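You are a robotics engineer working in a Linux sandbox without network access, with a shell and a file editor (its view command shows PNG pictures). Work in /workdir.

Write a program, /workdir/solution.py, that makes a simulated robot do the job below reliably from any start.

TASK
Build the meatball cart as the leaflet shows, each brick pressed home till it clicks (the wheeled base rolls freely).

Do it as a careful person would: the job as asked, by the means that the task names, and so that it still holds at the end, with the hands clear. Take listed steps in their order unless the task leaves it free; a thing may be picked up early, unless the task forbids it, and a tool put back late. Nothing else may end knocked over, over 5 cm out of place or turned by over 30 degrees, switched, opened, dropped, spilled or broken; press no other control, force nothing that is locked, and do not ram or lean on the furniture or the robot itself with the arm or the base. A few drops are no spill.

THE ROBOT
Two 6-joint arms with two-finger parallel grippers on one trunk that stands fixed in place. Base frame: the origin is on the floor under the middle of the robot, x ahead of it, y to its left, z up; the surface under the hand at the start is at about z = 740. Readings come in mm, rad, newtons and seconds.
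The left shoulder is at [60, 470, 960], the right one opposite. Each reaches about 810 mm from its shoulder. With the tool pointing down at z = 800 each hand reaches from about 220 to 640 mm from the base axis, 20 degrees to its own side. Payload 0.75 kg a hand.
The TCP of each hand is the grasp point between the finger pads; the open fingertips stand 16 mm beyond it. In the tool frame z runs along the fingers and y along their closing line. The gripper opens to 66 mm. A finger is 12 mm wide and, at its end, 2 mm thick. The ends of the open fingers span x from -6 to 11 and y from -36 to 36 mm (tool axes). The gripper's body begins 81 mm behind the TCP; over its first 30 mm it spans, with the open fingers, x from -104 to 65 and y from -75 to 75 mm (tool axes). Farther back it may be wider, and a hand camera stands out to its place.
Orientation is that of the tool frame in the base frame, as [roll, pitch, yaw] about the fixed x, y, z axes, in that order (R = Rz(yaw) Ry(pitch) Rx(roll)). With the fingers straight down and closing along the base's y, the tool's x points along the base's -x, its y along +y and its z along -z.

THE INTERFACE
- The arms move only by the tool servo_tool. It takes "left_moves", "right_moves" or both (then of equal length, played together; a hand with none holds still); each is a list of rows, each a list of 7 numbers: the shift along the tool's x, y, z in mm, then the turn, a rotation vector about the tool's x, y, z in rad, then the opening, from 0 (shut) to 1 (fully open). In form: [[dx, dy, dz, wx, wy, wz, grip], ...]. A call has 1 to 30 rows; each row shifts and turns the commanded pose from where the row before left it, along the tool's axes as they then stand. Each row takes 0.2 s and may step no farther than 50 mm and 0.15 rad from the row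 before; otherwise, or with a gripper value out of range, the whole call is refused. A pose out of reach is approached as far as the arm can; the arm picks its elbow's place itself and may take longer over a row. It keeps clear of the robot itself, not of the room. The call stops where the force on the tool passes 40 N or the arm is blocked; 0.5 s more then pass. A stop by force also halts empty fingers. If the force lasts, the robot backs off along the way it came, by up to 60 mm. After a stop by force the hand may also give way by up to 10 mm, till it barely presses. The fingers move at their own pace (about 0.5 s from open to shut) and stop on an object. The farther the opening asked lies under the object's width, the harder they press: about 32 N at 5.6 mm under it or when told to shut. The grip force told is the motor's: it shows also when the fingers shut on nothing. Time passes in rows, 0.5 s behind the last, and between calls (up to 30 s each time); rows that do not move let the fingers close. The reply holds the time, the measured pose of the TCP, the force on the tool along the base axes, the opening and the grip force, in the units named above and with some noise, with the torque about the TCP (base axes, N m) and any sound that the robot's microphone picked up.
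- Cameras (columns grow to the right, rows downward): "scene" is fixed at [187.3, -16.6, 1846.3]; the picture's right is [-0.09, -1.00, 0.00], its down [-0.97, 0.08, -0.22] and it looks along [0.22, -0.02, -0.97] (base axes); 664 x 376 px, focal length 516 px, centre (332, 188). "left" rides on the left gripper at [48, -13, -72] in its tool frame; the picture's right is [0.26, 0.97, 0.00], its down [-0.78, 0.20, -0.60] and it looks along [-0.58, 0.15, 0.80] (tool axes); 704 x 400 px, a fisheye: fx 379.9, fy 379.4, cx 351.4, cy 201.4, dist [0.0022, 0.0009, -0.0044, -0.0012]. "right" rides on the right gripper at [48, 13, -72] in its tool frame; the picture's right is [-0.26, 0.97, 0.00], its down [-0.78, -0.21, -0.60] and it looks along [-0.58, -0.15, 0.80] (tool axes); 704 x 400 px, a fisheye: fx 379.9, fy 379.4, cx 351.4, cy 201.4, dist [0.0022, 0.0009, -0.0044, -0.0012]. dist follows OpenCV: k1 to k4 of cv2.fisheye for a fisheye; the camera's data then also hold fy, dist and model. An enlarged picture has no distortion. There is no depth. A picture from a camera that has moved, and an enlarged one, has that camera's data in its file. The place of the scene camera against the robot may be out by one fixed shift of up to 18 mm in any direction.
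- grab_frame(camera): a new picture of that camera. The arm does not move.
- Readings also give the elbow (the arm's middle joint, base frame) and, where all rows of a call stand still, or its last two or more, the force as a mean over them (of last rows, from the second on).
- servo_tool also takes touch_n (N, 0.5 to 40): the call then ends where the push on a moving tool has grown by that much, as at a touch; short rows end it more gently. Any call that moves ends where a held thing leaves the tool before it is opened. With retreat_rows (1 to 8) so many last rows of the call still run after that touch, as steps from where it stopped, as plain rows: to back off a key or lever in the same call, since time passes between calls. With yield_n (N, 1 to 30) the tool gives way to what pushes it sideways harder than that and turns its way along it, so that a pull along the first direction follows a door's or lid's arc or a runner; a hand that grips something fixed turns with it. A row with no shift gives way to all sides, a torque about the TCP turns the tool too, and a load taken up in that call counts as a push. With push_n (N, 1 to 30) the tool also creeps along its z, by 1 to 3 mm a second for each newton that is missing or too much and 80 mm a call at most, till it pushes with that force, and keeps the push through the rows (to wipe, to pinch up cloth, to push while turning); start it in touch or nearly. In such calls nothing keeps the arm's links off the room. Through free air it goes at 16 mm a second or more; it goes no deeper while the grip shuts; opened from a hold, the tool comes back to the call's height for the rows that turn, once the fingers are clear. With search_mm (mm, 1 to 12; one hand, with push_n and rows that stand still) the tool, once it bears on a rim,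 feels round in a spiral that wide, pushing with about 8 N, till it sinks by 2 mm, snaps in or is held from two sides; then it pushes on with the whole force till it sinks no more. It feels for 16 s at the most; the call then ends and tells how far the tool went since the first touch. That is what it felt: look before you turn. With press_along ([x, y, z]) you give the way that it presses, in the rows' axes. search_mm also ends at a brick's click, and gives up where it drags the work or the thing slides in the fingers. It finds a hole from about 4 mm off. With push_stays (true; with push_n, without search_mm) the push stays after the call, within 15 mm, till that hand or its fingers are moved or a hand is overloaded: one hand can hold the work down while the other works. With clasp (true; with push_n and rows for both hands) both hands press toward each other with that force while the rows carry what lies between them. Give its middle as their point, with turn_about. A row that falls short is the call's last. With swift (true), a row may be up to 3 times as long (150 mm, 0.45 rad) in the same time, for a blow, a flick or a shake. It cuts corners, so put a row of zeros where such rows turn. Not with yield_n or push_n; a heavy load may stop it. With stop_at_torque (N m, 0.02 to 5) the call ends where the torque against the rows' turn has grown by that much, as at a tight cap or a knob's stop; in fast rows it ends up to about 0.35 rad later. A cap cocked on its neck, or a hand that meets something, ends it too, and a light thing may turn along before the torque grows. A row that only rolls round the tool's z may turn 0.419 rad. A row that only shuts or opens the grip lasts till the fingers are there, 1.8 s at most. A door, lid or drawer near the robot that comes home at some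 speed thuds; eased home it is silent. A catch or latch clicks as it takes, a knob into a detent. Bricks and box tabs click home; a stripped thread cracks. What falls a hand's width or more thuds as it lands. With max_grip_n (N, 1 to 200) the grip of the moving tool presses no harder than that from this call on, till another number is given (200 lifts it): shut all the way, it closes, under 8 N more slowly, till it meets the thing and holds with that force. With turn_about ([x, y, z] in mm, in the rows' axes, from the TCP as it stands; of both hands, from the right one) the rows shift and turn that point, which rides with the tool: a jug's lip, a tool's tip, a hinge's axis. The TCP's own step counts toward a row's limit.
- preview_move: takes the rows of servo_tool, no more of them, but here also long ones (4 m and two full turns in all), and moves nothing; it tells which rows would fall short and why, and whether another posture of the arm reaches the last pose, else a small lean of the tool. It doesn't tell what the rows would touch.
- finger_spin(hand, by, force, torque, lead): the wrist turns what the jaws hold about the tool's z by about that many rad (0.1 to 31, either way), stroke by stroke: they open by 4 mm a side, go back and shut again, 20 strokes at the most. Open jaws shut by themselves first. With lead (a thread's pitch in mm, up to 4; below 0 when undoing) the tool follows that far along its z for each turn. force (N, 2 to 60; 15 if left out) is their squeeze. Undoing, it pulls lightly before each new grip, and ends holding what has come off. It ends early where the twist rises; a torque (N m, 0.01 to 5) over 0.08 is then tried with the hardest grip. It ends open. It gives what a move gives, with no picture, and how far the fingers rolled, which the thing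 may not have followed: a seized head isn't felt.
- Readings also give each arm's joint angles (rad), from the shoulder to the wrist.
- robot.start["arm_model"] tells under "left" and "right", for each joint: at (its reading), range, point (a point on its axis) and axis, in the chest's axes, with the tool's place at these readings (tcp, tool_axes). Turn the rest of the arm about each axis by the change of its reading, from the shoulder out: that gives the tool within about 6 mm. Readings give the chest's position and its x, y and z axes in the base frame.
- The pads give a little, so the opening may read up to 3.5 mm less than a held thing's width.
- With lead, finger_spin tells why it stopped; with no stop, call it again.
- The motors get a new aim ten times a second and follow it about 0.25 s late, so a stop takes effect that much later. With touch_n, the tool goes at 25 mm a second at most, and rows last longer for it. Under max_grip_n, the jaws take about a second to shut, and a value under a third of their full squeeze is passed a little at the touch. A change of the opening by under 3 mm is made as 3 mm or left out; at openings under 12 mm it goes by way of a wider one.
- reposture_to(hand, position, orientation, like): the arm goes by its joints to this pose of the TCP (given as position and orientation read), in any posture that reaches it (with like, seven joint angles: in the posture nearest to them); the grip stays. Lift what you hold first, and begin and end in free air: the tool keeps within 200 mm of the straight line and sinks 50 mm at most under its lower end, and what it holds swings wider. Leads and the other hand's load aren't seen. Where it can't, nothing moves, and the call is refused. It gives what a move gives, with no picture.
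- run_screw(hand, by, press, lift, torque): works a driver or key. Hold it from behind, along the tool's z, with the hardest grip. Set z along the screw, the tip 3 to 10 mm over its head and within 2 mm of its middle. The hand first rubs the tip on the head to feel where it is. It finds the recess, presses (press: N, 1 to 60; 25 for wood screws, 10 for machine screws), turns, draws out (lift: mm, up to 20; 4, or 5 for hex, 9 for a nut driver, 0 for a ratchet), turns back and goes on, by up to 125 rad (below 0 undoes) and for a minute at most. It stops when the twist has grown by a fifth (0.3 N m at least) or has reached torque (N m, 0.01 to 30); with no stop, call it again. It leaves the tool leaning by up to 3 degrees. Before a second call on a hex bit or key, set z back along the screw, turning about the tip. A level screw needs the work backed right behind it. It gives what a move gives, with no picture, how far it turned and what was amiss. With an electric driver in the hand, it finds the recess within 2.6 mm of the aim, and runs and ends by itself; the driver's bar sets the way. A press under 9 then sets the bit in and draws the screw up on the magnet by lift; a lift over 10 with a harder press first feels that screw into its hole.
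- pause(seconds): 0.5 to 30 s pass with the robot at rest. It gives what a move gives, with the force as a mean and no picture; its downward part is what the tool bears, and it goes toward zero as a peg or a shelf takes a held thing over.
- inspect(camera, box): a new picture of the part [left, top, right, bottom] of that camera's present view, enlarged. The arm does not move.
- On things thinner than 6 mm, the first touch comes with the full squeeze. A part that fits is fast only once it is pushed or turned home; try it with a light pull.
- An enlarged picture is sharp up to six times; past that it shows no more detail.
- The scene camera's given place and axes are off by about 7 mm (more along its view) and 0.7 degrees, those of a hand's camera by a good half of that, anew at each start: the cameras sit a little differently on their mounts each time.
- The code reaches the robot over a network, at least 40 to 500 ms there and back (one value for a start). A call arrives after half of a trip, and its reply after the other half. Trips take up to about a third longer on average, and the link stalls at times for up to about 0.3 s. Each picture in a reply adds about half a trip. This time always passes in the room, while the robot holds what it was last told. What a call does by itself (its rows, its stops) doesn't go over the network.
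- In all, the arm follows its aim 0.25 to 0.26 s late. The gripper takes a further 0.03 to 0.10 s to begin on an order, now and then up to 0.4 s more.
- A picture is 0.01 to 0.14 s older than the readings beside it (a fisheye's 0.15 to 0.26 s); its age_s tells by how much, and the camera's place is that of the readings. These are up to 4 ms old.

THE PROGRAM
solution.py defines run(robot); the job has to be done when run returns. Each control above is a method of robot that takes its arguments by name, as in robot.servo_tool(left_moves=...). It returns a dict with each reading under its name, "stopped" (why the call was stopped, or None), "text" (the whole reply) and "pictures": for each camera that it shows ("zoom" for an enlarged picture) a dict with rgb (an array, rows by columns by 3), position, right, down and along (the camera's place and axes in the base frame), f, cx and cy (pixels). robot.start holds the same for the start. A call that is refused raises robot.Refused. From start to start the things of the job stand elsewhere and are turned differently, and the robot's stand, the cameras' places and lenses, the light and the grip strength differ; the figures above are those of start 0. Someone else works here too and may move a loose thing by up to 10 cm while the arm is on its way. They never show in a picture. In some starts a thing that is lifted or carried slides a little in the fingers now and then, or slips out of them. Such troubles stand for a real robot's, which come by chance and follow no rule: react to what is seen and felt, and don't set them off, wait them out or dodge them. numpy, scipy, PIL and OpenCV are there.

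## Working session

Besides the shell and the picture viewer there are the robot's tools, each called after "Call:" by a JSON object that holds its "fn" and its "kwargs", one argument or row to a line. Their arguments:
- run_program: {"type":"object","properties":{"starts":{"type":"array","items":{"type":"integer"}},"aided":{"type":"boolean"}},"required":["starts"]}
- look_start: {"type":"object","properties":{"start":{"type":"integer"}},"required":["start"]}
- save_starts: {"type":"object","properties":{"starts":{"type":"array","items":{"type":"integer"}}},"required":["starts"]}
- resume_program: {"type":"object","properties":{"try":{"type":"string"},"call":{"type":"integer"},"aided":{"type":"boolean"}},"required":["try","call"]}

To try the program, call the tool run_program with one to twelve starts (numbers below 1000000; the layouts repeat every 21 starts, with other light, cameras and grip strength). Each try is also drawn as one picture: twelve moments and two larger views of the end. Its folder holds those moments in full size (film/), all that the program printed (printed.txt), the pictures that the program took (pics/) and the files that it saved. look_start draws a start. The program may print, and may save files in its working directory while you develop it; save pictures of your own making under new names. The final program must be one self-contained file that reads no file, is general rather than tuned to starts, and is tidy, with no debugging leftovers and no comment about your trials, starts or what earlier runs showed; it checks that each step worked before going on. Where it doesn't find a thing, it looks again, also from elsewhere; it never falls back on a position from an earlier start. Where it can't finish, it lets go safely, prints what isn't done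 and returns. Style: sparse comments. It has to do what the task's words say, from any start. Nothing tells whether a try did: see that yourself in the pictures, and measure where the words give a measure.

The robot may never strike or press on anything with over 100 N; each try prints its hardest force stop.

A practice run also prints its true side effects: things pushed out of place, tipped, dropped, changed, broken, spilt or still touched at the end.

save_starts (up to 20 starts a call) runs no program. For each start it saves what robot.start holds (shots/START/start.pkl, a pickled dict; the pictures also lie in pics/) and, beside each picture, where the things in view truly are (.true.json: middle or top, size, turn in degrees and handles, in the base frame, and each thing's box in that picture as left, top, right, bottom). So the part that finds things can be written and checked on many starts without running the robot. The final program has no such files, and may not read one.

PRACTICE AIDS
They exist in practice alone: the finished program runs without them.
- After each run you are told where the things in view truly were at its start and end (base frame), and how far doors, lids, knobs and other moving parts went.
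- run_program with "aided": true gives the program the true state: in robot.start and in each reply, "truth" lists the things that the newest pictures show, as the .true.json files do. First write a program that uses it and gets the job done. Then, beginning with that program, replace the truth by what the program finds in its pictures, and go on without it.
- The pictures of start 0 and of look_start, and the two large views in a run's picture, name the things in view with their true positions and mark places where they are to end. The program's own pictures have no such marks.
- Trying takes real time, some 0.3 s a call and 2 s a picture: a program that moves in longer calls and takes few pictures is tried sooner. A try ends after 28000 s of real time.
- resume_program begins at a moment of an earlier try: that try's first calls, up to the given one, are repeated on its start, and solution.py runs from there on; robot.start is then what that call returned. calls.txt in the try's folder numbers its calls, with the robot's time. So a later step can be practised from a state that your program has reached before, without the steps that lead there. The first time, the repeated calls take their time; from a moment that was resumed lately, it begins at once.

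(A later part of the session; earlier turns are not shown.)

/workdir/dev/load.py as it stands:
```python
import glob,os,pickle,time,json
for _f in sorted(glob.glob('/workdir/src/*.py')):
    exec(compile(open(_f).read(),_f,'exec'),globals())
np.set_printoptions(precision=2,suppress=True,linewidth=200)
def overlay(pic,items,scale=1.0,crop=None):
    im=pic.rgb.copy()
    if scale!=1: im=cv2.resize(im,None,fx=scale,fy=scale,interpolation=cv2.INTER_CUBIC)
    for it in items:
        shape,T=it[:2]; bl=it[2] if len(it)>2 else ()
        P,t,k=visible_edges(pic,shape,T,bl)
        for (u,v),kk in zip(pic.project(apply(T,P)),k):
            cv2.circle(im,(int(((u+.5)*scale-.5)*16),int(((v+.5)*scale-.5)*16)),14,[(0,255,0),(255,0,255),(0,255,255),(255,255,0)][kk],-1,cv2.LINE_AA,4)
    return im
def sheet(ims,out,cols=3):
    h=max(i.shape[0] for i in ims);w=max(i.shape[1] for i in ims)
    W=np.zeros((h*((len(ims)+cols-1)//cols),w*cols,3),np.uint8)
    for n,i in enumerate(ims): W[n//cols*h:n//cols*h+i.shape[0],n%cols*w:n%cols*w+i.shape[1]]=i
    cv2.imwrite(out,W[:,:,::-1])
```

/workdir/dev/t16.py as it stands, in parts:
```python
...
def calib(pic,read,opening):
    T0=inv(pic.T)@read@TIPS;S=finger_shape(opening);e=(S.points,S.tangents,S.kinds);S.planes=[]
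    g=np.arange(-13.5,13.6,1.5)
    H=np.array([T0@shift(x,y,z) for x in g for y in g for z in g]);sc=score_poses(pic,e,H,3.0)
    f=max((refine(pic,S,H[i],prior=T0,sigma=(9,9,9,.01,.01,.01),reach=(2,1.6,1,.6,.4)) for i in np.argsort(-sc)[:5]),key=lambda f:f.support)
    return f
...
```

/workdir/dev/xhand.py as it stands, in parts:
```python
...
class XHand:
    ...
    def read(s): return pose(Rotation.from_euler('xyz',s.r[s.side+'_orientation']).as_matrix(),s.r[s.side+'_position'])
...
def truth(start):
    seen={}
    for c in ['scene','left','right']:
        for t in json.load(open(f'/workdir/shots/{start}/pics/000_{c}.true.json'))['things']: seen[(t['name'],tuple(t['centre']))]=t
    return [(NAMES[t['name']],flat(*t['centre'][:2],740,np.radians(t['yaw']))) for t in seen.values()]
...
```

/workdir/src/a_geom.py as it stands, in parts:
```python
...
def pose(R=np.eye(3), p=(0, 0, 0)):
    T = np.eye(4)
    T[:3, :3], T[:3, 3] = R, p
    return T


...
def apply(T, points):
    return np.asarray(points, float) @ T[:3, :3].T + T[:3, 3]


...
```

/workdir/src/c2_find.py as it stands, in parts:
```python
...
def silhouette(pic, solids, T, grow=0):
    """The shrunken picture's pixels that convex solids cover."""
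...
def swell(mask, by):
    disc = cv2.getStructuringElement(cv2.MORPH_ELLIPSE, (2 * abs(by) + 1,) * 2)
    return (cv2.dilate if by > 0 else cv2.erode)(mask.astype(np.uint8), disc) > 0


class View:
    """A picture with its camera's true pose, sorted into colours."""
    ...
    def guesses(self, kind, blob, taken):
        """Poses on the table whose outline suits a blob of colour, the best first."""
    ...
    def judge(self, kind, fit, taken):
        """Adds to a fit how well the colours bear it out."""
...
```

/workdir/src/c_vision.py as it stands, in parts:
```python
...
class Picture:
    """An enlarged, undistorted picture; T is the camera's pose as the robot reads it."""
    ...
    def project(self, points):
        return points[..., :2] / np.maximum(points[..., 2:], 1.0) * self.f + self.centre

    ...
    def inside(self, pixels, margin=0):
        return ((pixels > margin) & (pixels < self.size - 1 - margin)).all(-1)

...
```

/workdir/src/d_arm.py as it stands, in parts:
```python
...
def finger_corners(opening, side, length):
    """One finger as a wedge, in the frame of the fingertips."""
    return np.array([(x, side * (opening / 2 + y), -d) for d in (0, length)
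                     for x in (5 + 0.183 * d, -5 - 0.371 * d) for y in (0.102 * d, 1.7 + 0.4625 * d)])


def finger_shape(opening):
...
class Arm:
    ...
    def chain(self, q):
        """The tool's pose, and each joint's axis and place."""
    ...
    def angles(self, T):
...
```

View /tmp/s.png

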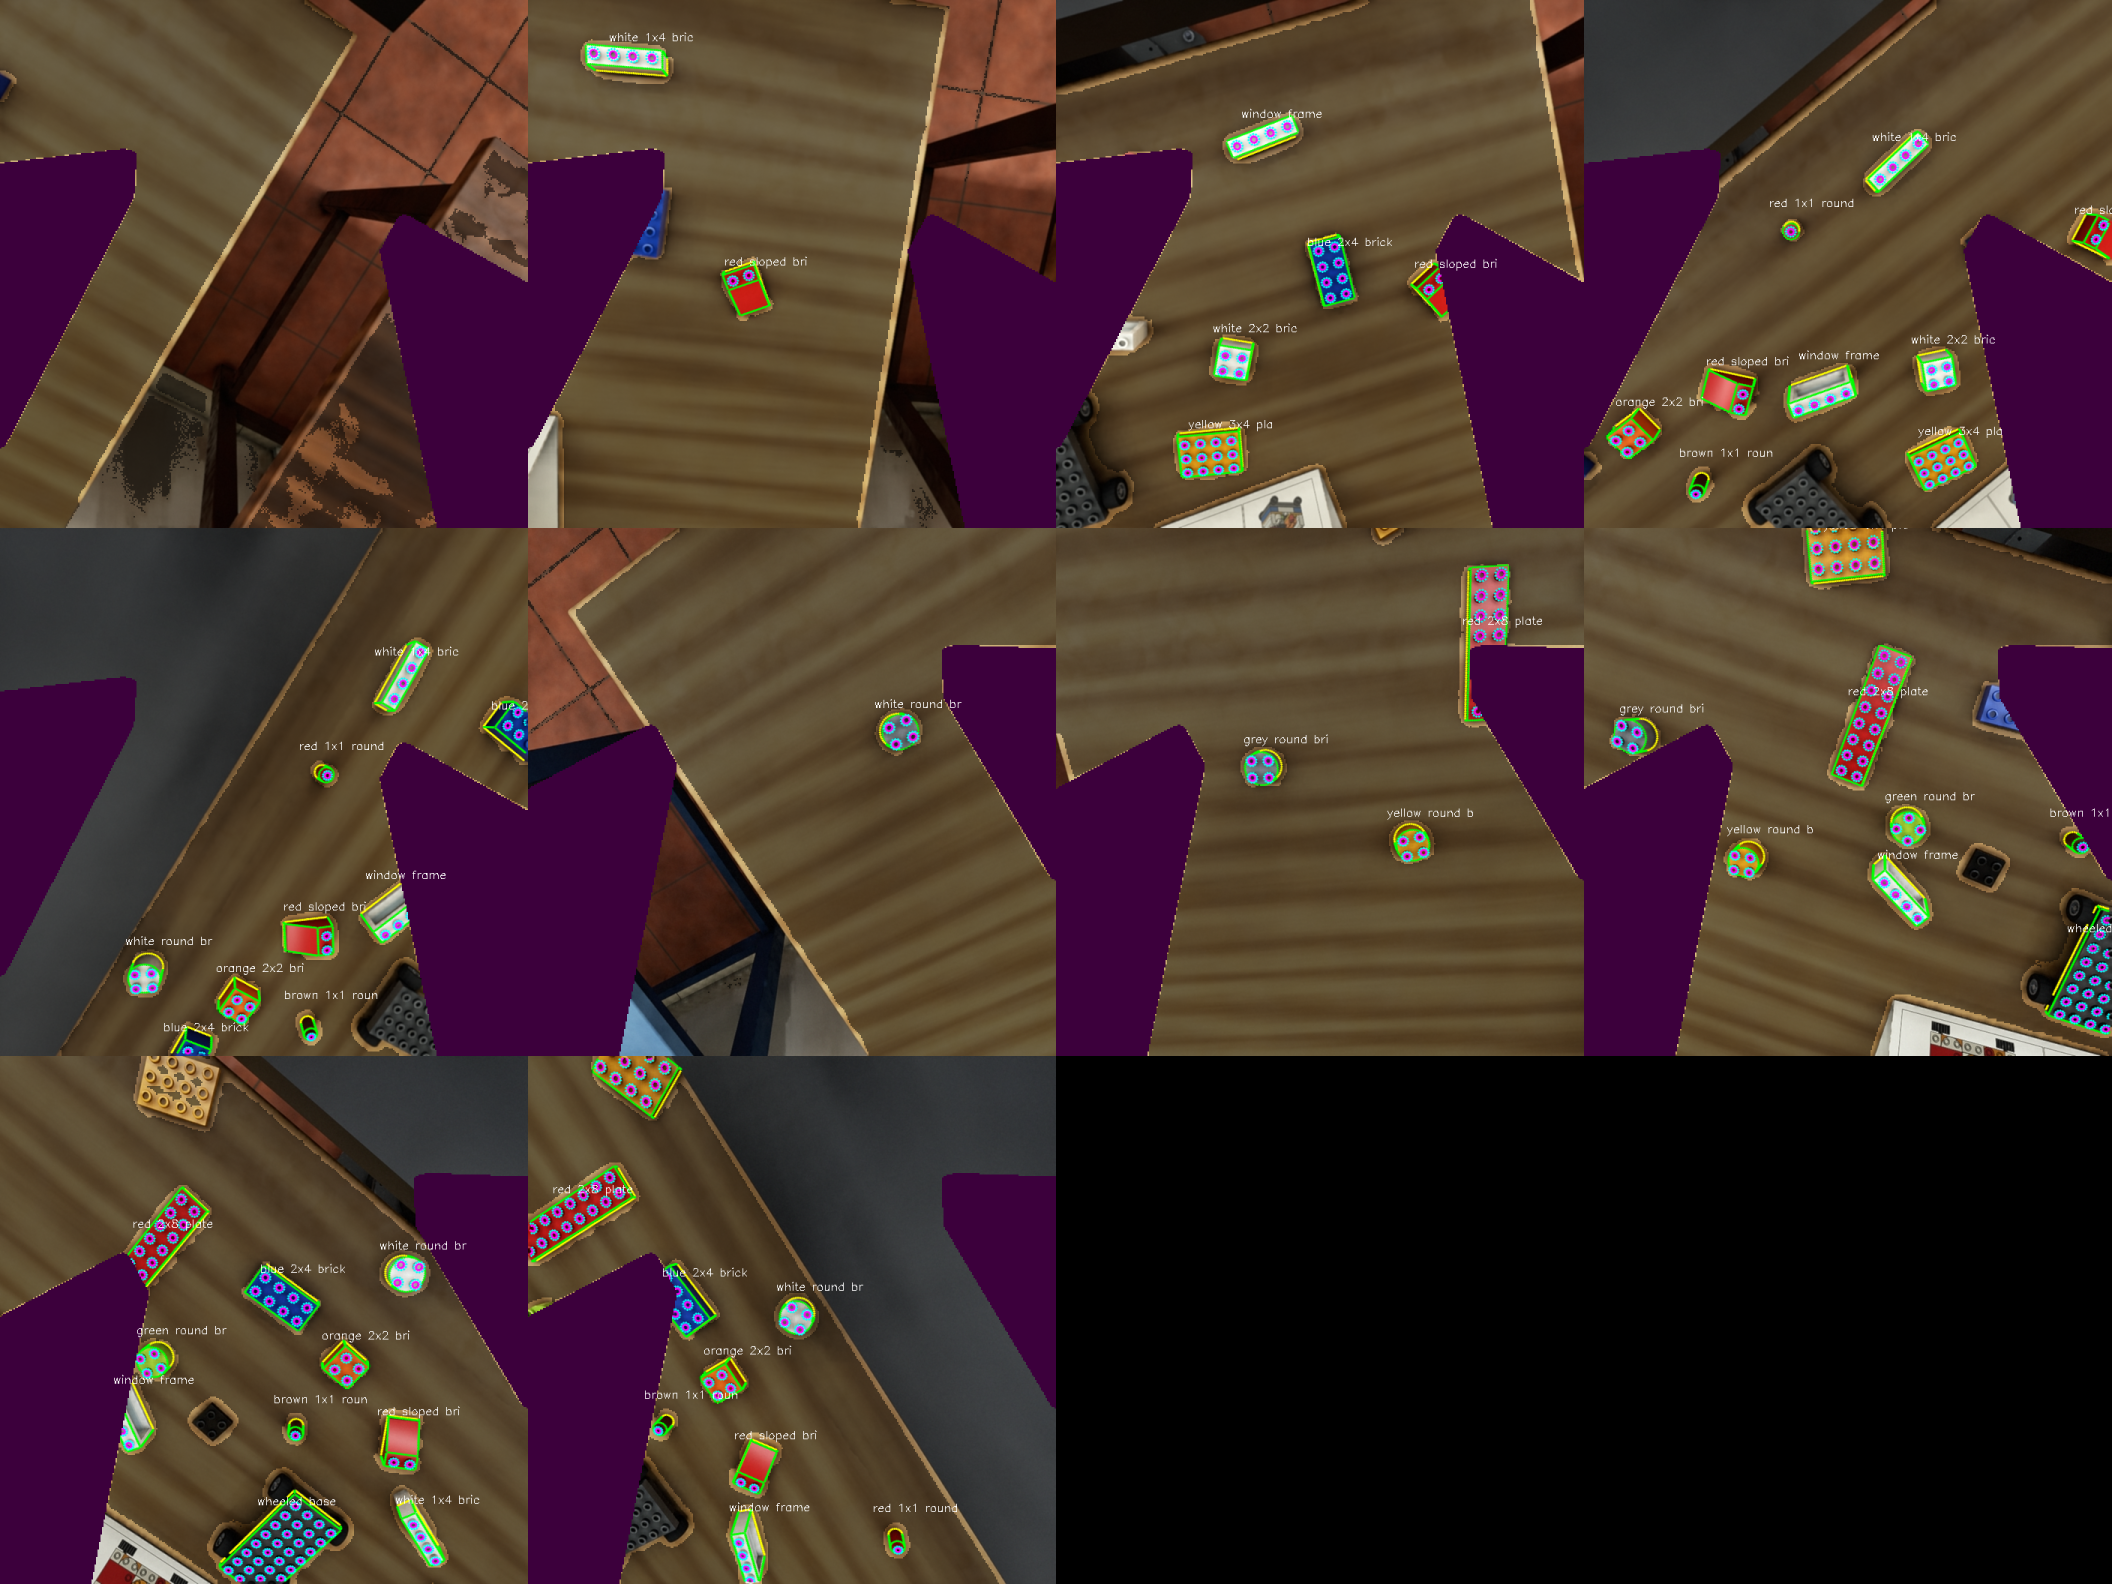

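```bash
cd /workdir; cat > dev/t17.py <<'E'
exec(open('/workdir/dev/load.py').read()); exec(open('/workdir/dev/xhand.py').read())
def rd(r,h): return pose(Rotation.from_euler('xyz',r[h+'_orientation']).as_matrix(),r[h+'_position'])
ims=[]
for want in (LID,CHILLI,SOY):
  for s in (0,5,6,9,11,16):
    D=pickle.load(open(f'runs/011_start{s}/log.pkl','rb'));W=[W for k,W in truth(s) if k is want][0]
    c=[]
    for l in [l for l in D['log'] if l.get('tag')=='survey']:
        pic=Picture(l['pic']);p=apply(inv(pic.T),W[:3,3]);uv=pic.project(p)
        if p[2]>0 and pic.inside(uv,70): c.append((abs(uv[0]-352),pic,uv))
    c.sort(key=lambda a:a[0])
    if c:
        _,pic,uv=c[0];u,v=uv.astype(int);im=pic.rgb[v-70:v+70,u-70:u+70]
        ims.append(cv2.resize(im,None,fx=2.4,fy=2.4,interpolation=cv2.INTER_CUBIC))
        if want is LID:
            px=im.reshape(-1,3);print(s,np.percentile(px[px.sum(1)<150],[10,50,90],axis=0).tolist())
    else: ims.append(np.zeros((10,10,3),np.uint8))
sheet(ims,'/tmp/s.png',6)
E
python3 dev/t17.py
```

```text
0 [[6.0, 4.0, 1.0], [17.0, 14.0, 10.0], [36.0, 31.0, 23.0]]
5 [[7.0, 5.0, 2.0], [20.0, 16.0, 11.0], [59.0, 34.0, 20.0]]
6 [[15.0, 12.0, 6.800000000000011], [30.0, 27.0, 23.0], [47.0, 40.0, 34.0]]
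9 [[8.0, 6.0, 3.0], [19.0, 16.0, 13.0], [43.0, 34.0, 25.0]]
11 [[5.0, 3.0, 0.0], [15.0, 12.0, 9.0], [37.0, 30.0, 23.0]]
16 [[6.0, 5.0, 4.0], [11.0, 9.0, 8.0], [44.0, 35.0, 26.0]]Traceback (most recent call last):
  File "/workdir/dev/t17.py", line 6, in <module>
    D=pickle.load(open(f'runs/011_start{s}/log.pkl','rb'));W=[W for k,W in truth(s) if k is want][0]
                                                             ~~~~~~~~~~~~~~~~~~~~~~~~~~~~~~~~~~~~^^^
IndexError: list index out of range
```

View /tmp/s.png

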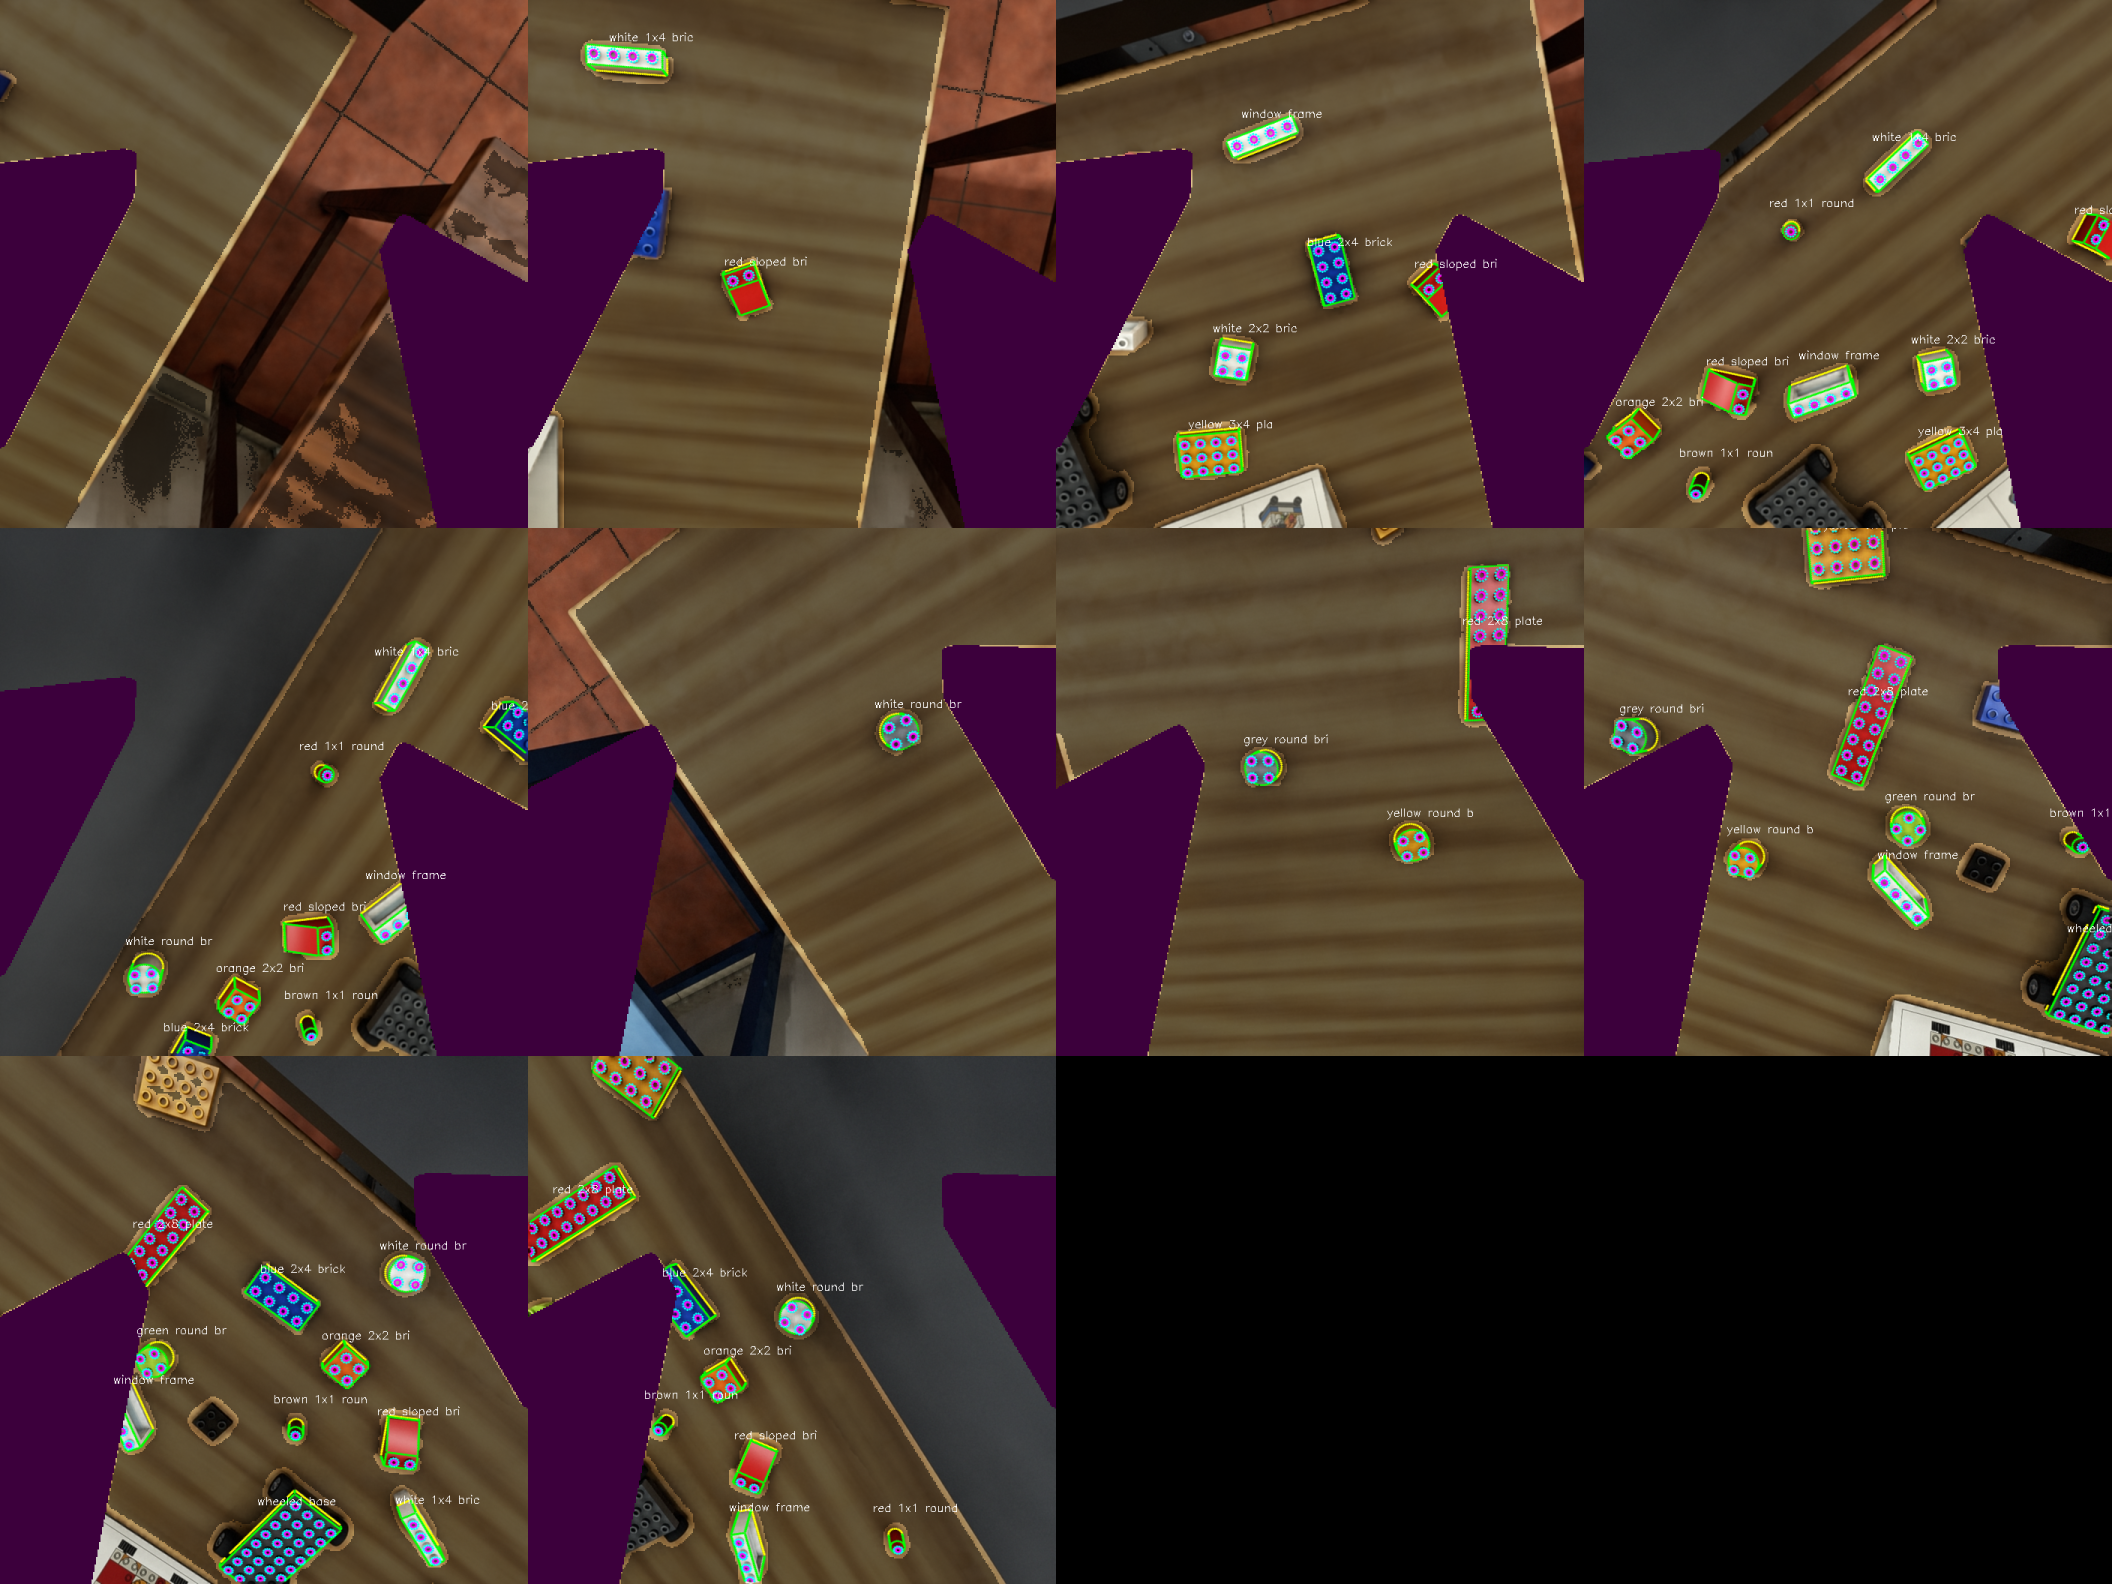

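```bash
cd /workdir; sed -i 's/W=\[W for k,W in truth(s) if k is want\]\[0\]/W=([W for k,W in truth(s) if k is want]+[shift(0,0,9999)])[0]/' dev/t17.py; python3 dev/t17.py >/dev/null; cat > dev/t18.py <<'E'
__name__='x'
exec(open('/workdir/dev/t16.py').read())
D=pickle.load(open(f'runs/011_start0/log.pkl','rb'))
l=[l for l in D['log'] if l.get('tag')=='survey'][8]
pic=Picture(l['pic']);h=l['h'];read=rd(l['r'],h);op=l['r'][h+'_opening']
f=calib(pic,read,op);fs=finger_shape(op);cov=silhouette(pic,[finger_corners(op,sd,80) for sd in(-1,1)],f.T,3)
V=View(pic,read@TIPS@inv(f.T),[(fs,f.T,.6)],cov)
free = swell(swell(swell(V.colour['black'], 1), -3), 2)
count, labels = cv2.connectedComponents(free.astype(np.uint8))
for n in range(1,count):
    blob=labels==n;print(n,blob.sum(),np.argwhere(blob).mean(0))
    for W in V.guesses(LID,blob,cov&False):
        f=V.judge(LID,V.fit(LID.shape,W,3.0,LID.turns,.04,LID.height,tries=1),cov&False);print('  ',W[:3,3],f.support,f.paint,f.share)
E
python3 dev/t18.py
```

```text
1 12334 [ 38.72 275.22]
2 296 [243.57 141.15]
   [ 469.33 -163.15  740.  ] 0.8325539934100313 0.7958115183246073 1.0
   [ 467.92 -164.21  740.  ] 0.8339355900927536 0.7979002624671916 1.0
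   [ 467.92 -164.21  740.  ] 0.3833488554947224 0.8189415041782729 1.0
   [ 466.53 -165.27  740.  ] 0.2637825090678185 0.6885644768856448 1.0
3 3311 [321.32 186.07]
   [586.58 -32.   740.  ] 0.6476488997891019 1.0 0.9629629629629629
   [588.2  -30.73 740.  ] 0.63505786412602 1.0 0.9629629629629629
   [480.08   8.58 740.  ] 0.27716795119878834 0.9338624338624338 1.0
   [582.6 -19.4 740. ] 0.34555014417250124 1.0 0.8617511520737328
4 61 [327.49  84.57]
5 44 [349.23 118.36]
```

View /tmp/s.png

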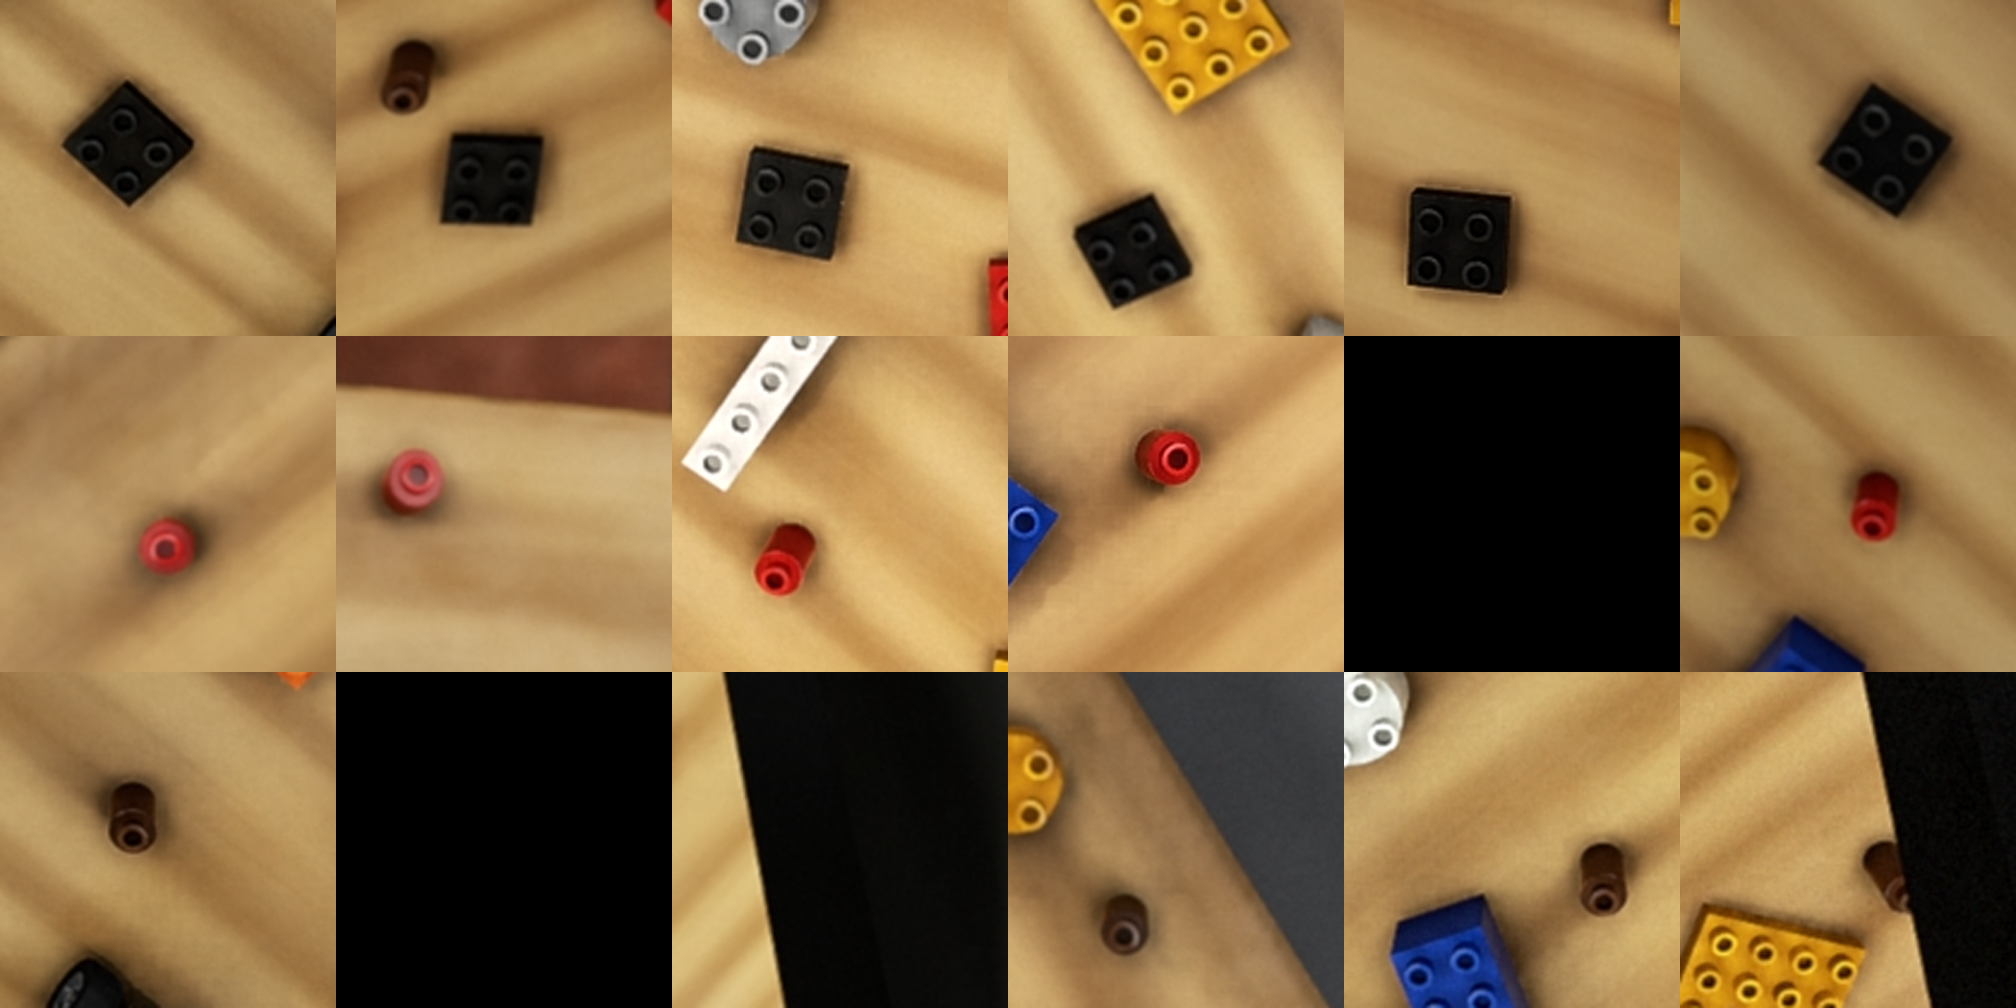

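```bash
cd /workdir; cat dev/t3.py | head -70; cat dev/t6.py; cat runs/009_start18/printed.txt | head -120
```

```text
exec(open('/workdir/dev/load.py').read())
D=pickle.load(open('runs/005_start0/log.pkl','rb'))
pics=[l for l in D['log'] if l['kind']=='pic']
own=[l for l in pics if l['tag'].startswith('own')]
def Tof(r,h): return pose(Rotation.from_euler('xyz',r[h+'_orientation']).as_matrix(),r[h+'_position'])
for h in ('left','right'):
    A=[]
    for s in range(20):
        st=pickle.load(open(f'shots/{s}/start.pkl','rb'))
        X=inv(Tof(st,h))@Picture(st['pictures'][h]).T;A.append(twist(X))
    print(h,np.mean(A,0).round(4).tolist(),np.std(A,0).round(4).tolist(), [ (st['pictures'][h][k]) for k in ('f','cx','cy')])
C0=np.mean([twist(inv(Tof(l['r'],'right'))@Picture(l['pic']).T) for l in own],0);print(C0)
def lines(p,op):
    w,t,a,b,c,a2,gap=p[6:13]
    out=[]
    for s in(-1,1):
        y=op/2+gap
        A=np.array([w/2,s*y,16]);B=np.array([-w/2,s*y,16]);Ao=A+[0,s*t,0]
        out+=[(A,B,1),(B,B+np.array([-a2,s*b,-1])*45,0),(Ao,Ao+np.array([a,s*c,-1])*25,0),(A,Ao,2)]
    return out
p=np.r_[np.zeros(6),11,1.3,.29,.1,.36,.29,0]
def cam(p): return inv(pose(rot(p[3:6])@rot(C0[3:]),C0[:3]+p[:3]))
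# start from hand-read corners
l=own[4];pic=Picture(l['pic'])
obs=np.array([[165.5,270],[191,316],[559,165],[561.5,225]])
def r0(x):
    q=p.copy();q[:3]=x[:3];q[6]=x[3];L=lines(q,65.9)
    return (pic.project(apply(cam(q),[L[0][0],L[0][1],L[4][0],L[4][1]]))-obs).ravel()
s=least_squares(r0,[0,0,0,11]);print(s.x,s.fun);p[:3]=s.x[:3];p[6]=s.x[3]
for it,rng in enumerate((14,10,6,3,2,2)):
    data=[]
    for l in own:
        pic=Picture(l['pic']);op=l['r']['right_opening'];g=cv2.GaussianBlur(pic.rgb.astype(np.float32).mean(2),(0,0),.8)
        for i,(A,B,k) in enumerate(lines(p,op)):
            tt=np.linspace(.1,.9,25 if k<2 else 4) if k<2 else np.linspace(.35,.65,4)
            P=apply(cam(p),A+np.outer(tt,B-A));u=pic.project(P);d=unit(u[-1]-u[0]);n=np.array([-d[1],d[0]])
            st=np.arange(-rng,rng+.01,.25)
            pr=cv2.remap(g,(u[:,None]+n*st[:,None]).astype(np.float32),None,cv2.INTER_LINEAR)
            gr=np.abs(np.gradient(pr,axis=1));j=gr.argmax(1);ok=(gr.max(1)>3)&(pr.min(1)<50)&pic.inside(u,rng)&(j>0)&(j<len(st)-1)
            o=(gr**4*st).sum(1)/(gr**4).sum(1)
            data.append((pic,op,i,tt[ok],(u+n*o[:,None])[ok],n))
    def res(p):
        r=[]
        for pic,op,i,tt,u,n in data:
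            A,B,k=lines(p,op)[i]
            r.append((pic.project(apply(cam(p),A+np.outer(tt,B-A)))-u)@n)
        return np.r_[np.concatenate(r),p[3:6]/.007*.5]
    s=least_squares(res,p,loss='cauchy',f_scale=max(.4,rng/4));p=s.x
    print(np.round(p,4).tolist(),np.median(np.abs(s.fun)))
ims=[]
for l in own:
    pic=Picture(l['pic']);im=(255*(pic.rgb/255.)**.5).astype(np.uint8)
    for A,B,k in lines(p,l['r']['right_opening']):
        u=pic.project(apply(cam(p),[A,B]));cv2.line(im,tuple((u[0]*16).astype(int)),tuple((u[1]*16).astype(int)),(0,255,0),1,cv2.LINE_AA,4)
    for s in(-1,1):
      for y in (6,31):
        P=circle(30)[:,[0,2,1]]*13+(22,s*(l['r']['right_opening']/2+y),-56)
        P=apply(cam(p),P)
        for u in pic.project(P[P[:,2]>5]): cv2.circle(im,tuple(u.astype(int)),2,(255,0,0),-1)
    ims.append(im)
sheet(ims,'/tmp/a.png')
exec(open('/workdir/dev/load.py').read()); exec(open('/workdir/dev/xhand.py').read())
D=pickle.load(open('runs/006_start18/log.pkl','rb'));tr=truth(18)
obs={'left':[],'right':[]}
for h in obs:
    ps=[l for l in D['log'] if l['kind']=='pic' and l['h']==h]
    rd=lambda r:pose(Rotation.from_euler('xyz',r[h+'_orientation']).as_matrix(),r[h+'_position'])
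    Cs=np.array([twist(inv(rd(l['r']))@Picture(l['pic']).T) for l in ps]);C=from_twist(Cs.mean(0));print(Cs.std(0)*[1,1,1,1e3,1e3,1e3])
    st=pickle.load(open('shots/18/start.pkl','rb'));arm=Arm(st['arm_model'][h],np.array(st['chest position']))
    for i,l in enumerate(D['log']):
        if l['kind']=='pic' and l['h']==h and 'fits' in l:
            T,sup,cov=l['fits'][0];k,W=tr[int(l['tag'])]
            q=arm.angles(Picture(l['pic']).T@inv(C));lag=arm.angles(D['log'][i-1]['cmd'])-q
            if sup>.7: obs[h].append((int(l['tag']),k,W,q,inv(D['fingers'][h])@T,cov,lag))
    O=obs[h];ids=sorted({o[0] for o in O})
    def grav(q):
        X,A,P=arm.chain(q);out=np.zeros(6)
        bodies=[(1,.8,(P[1]+P[2])/2+.2*(P[2]-P[1])),(2,.7,(P[2]+P[4])/2),(5,.9,P[4]+.5*(X[:3,3]-P[4]))]
        for j in range(6):
            for last,m,c in bodies:
                if j<=last: out[j]+=m*9.81e-3*A[j]@np.cross(c-P[j],-EZ)
        return out
    G=[grav(o[3]) for o in O]
    for name,use in dict(off=[1,0,0,0],grav=[1,1,0,0],gravlag=[1,1,1,0],tool=[1,1,0,1],all=[1,1,1,1]).items():
        def res(x,raw=False):
            r=[]
            for (n,k,W,q,T,cov,lag),g in zip(O,G):
                dq=x[:6]+use[1]*x[6:12]*g+use[2]*x[12:18]*np.tanh(lag/.002)
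                X=arm.chain(q+dq)[0]@TIPS@from_twist(use[3]*x[18:24])@T
                p=x[24+3*ids.index(n):][:3]
                e=twist(inv(W@flat(p[0],p[1],0,p[2]))@X)
                if k.nx==1: e[5]=0
                r.append(e if raw else np.linalg.solve(np.linalg.cholesky(cov*.3+np.diag([.3,.3,.3,.001,.001,.001])**2),e))
            if raw: return np.array(r)
            return np.r_[np.concatenate(r),x[:6]/.05,x[6:12]/.02,x[12:18]/.01,x[18:21]/1,x[21:24]/.01,x[24:]/np.tile([.4,.4,.007],len(ids))]
        s=least_squares(res,np.zeros(24+3*len(ids)),x_scale='jac',max_nfev=8);x=s.x
        print(h,name,len(O),'cost',round(s.cost),'rms',res(x,True).std(0)*[1,1,1,57,57,57]);print('    ',x[:6]*1e3,x[6:12]*1e3*use[1],x[12:18]*1e3*use[2],x[18:24]*[1,1,1,1e3,1e3,1e3]*use[3])
fingers 0.9959450308574594 [ 1.81 -2.94 -1.09 -0.   -0.01  0.01]
   find 0.91 204 [455.37 451.74 741.55] [-0.21  0.07  0.61]
   crept 10 [ 0.53 -0.12 -0.16  0.02  0.04 -0.29]
shut t 17.9 stop None F [ 9.5 -1.3 -0.9] open 30.4 grip 32.8 | []
lift t 19.2 stop None F [ 1.3 -0.1 -8.4] open 30.4 grip 32.8 | []
   inhand 0.87 190 [0.46 0.64 1.02] [ 0.06 -0.15  0.09]
   inhand 0.87 190 [ 0.  0. -0.] [ 0.01 -0.    0.  ]
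   find 0.76 96 [407.18 155.54 740.25] [-0.25  0.83  0.77]
=== offset (0, 1.3)
   find 0.61 52 [407.28 155.75 740.71] [-0.11  0.03  0.07]
   inhand 0.85 187 [-0.05  0.05  0.12] [0.34 0.41 0.23]
 * brick on base [ 0.03 -1.21  6.48] [ 0.2   0.7  89.73] [-2.6  2.   3.2]
   creep 0 [ 2.49  0.77 -1.26 -0.29  0.04  0.5 ]
   creep 1 [ 2.4   1.21  0.3  -0.22 -0.18  0.32]
   creep 2 [-0.85 -1.21  0.28  0.06  0.05 -0.15]
   creep 3 [-0.95 -1.21  0.38  0.06  0.05 -0.15]
   creep 4 [-0.96 -1.21  0.49  0.04  0.1  -0.26]
   creep 5 [-0.38 -1.2   0.35  0.03 -0.2   0.09]
   creep 6 [ 0.12  0.2   0.16  0.01 -0.16 -0.02]
   crept 6 [ 0.12  0.2   0.16  0.01 -0.16 -0.02]
      miss [ 0.93  1.2  -5.23 -0.01 -0.12 -0.14] [-0.8  0.   3.4] []
      miss [ 0.98  1.05 -4.02 -0.21 -0.24 -0.13] [-7.1  5.7  6.6] []
      miss [ 0.88  1.15 -3.92 -0.21 -0.25 -0.13] [ 2.  -1.5  8. ] []
      miss [ 0.56  1.76 -3.23  0.06  0.04 -0.04] [ 3.  -2.  10.4] []
      miss [ 0.81  1.37 -3.15  0.   -0.16 -0.03] [ 1.9 -0.1 13.1] []
   find 0.73 60 [407.78 154.72 740.94] [-0.17 -0.09 -0.08]
   inhand 0.86 188 [-0.03  0.05  0.13] [0.38 0.31 0.21]
 * brick on base [0.03 0.   3.34] [ 0.09  0.88 90.32] [ 0.2 -0.9 14.2]
      miss [ 0.81  1.37 -3.15  0.   -0.16 -0.03] [-3.6  3.2 13.6] []
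      miss [ 0.95  0.96 -2.84 -0.09 -0.25 -0.03] [-2.   2.3 15.5] []
      miss [ 1.07  0.34 -1.94 -0.18 -0.34 -0.03] [ 0.5 -0.3 16.6] []
      miss [ 0.97 -0.05 -1.16 -0.15 -0.44 -0.03] [ 5.9 -4.  19.3] []
      miss [ 0.97 -0.05 -1.16 -0.15 -0.44 -0.03] [ 1.7 -0.3 20.6] []
      miss [ 1.07 -0.25 -1.16 -0.15 -0.44 -0.03] [ 3.2 -1.5 22.1] []
      miss [ 1.47 -0.89 -0.93 -0.24 -0.35 -0.04] [ 5.3 -3.7 24.9] []
      miss [ 1.71 -1.39 -0.64 -0.31 -0.49  0.02] [-1.8  2.8 26.5] []
   EXTRA {'heard': 'click'}
      miss [ 1.6  -1.9  -0.24 -0.31 -0.48  0.02] [ 6.2 -4.5 30. ] ['heard: click']
      miss [ 1.63 -2.11 -0.13 -0.42 -0.52 -0.03] [ 3.5 -1.  31.6] []
      miss [ 1.63 -2.2  -0.13 -0.42 -0.53 -0.15] [ 4.2 -1.9 35.2] []
   find 0.76 54 [407.46 159.01 740.76] [ 0.78 -0.52  0.47]
   inhand 0.86 186 [ 0.13 -0.08  0.4 ] [-0.09 -0.88  0.22]
 * brick on base [0.2  0.05 0.16] [-0.2   0.22 89.96] [ 4.9 -0.9 35.8]
open t 45.8 stop None F [ 2.  -1.9  4.2] open 45.4 grip 0.1 | []
```

```bash
cd /workdir; cat > dev/t19.py <<'E'
exec(open('/workdir/dev/load.py').read()); exec(open('/workdir/dev/xhand.py').read())
np.set_printoptions(precision=1)
def rd(r,h): return pose(Rotation.from_euler('xyz',r[h+'_orientation']).as_matrix(),r[h+'_position'])
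st=pickle.load(open('shots/18/start.pkl','rb'))
def grav(arm,q):
    X,A,P=arm.chain(q);out=np.zeros(6)
    bodies=[(1,.8,(P[1]+P[2])/2+.2*(P[2]-P[1])),(2,.7,(P[2]+P[4])/2),(5,.9,P[4]+.5*(X[:3,3]-P[4]))]
    for j in range(6):
        for last,m,c in bodies:
            if j<=last: out[j]+=m*9.81e-3*A[j]@np.cross(c-P[j],-EZ)
    return out
for run in ['006_start18','010_start18','011_start0','011_start5','011_start6','011_start9','011_start11','011_start16']:
  D=pickle.load(open(f'runs/{run}/log.pkl','rb'))
  for h in('left','right'):
    arm=Arm(st['arm_model'][h],np.array(st['chest position']))
    M=[l for l in D['log'] if l['kind']=='move' and l['h']==h]
    Q=np.array([arm.angles(rd(l['r'],h)) for l in M]);A=np.array([arm.angles(l['cmd']) for l in M]);G=np.array([grav(arm,q) for q in Q])
    lag=(A-Q)[1:]*1e3;d=np.diff(Q,axis=0);G=G[1:];o=[]
    for j in range(6):
        k=np.abs(d[:,j])>.03
        if k.sum()<4: o.append('-');continue
        s=np.sign(d[k,j]);F=np.c_[np.ones(k.sum()),s]
        if j in(1,2) and k.sum()>10: F=np.c_[F,G[k,j]-G[:,j].mean(),s*(G[k,j]-G[:,j].mean())]
        x=np.linalg.lstsq(F,lag[k,j],rcond=None)[0];o.append(f'{x} r{(lag[k,j]-F@x).std():.1f} n{k.sum()}')
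    print(run,h,' | '.join(o),'G',G.mean(0)[1:3],G.std(0)[1:3])
E
python3 dev/t19.py
```

```text
006_start18 left [2.1 3.1] r2.1 n30 | [-5.4 11.3 -2.9  0.4] r6.0 n28 | [ 2.1  5.4  0.3 -0.4] r3.1 n33 | [-3.2 -2.3] r13.1 n30 | [-0.4  3.6] r3.1 n34 | [1.4 3.3] r8.1 n34 G [6.3 3. ] [1.2 0.3]
006_start18 right [1.  1.4] r3.2 n14 | [-6.9 10.7 -0.1  2. ] r3.2 n11 | [-1.3  7.5 -0.9  5.4] r3.1 n12 | [-12.    0.6] r10.2 n14 | [4.8 1.1] r4.3 n13 | [9.  0.4] r8.7 n16 G [5.4 2.9] [1.8 0.3]
010_start18 left - | - | - | - | - | - G [5.  3.1] [0.2 0.1]
010_start18 right - | - | - | - | - | [-2.2  0.6] r0.5 n4 G [6.9 3.4] [0. 0.]
011_start0 left [-4.4 -1.7] r3.6 n7 | - | - | - | - | - G [5.7 3.4] [0.4 0.2]
011_start0 right [ 1.7 -2. ] r3.6 n6 | - | - | - | - | - G [5.8 3.3] [0. 0.]
011_start5 left [-0.5 -4. ] r4.3 n7 | - | - | - | - | - G [5.7 3.4] [0.3 0.2]
011_start5 right [ 8.4 -4.6] r8.1 n6 | - | - | - | - | - G [5.8 3.3] [0. 0.]
011_start6 left [-4.1 -2.7] r5.2 n7 | - | - | - | - | - G [5.7 3.4] [0.4 0.2]
011_start6 right [ 1.4 -0.9] r2.9 n6 | - | - | - | - | - G [5.8 3.3] [0. 0.]
011_start9 left [-2.9 -3.2] r4.7 n7 | - | - | - | - | - G [5.7 3.4] [0.3 0.2]
011_start9 right [ 8.2 -3.9] r3.3 n6 | - | - | - | - | - G [5.8 3.3] [0. 0.]
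011_start11 left [-1.7  0.8] r4.3 n7 | - | - | - | - | - G [5.7 3.4] [0.4 0.2]
011_start11 right [ 2.3 -3.8] r4.9 n6 | - | - | - | - | - G [5.8 3.3] [0. 0.]
011_start16 left [-0.3 -2.4] r5.5 n7 | - | - | - | - | - G [5.7 3.4] [0.3 0.2]
011_start16 right [ 5.7 -2.3] r4.1 n6 | - | - | - | - | - G [5.8 3.3] [0. 0.]
```

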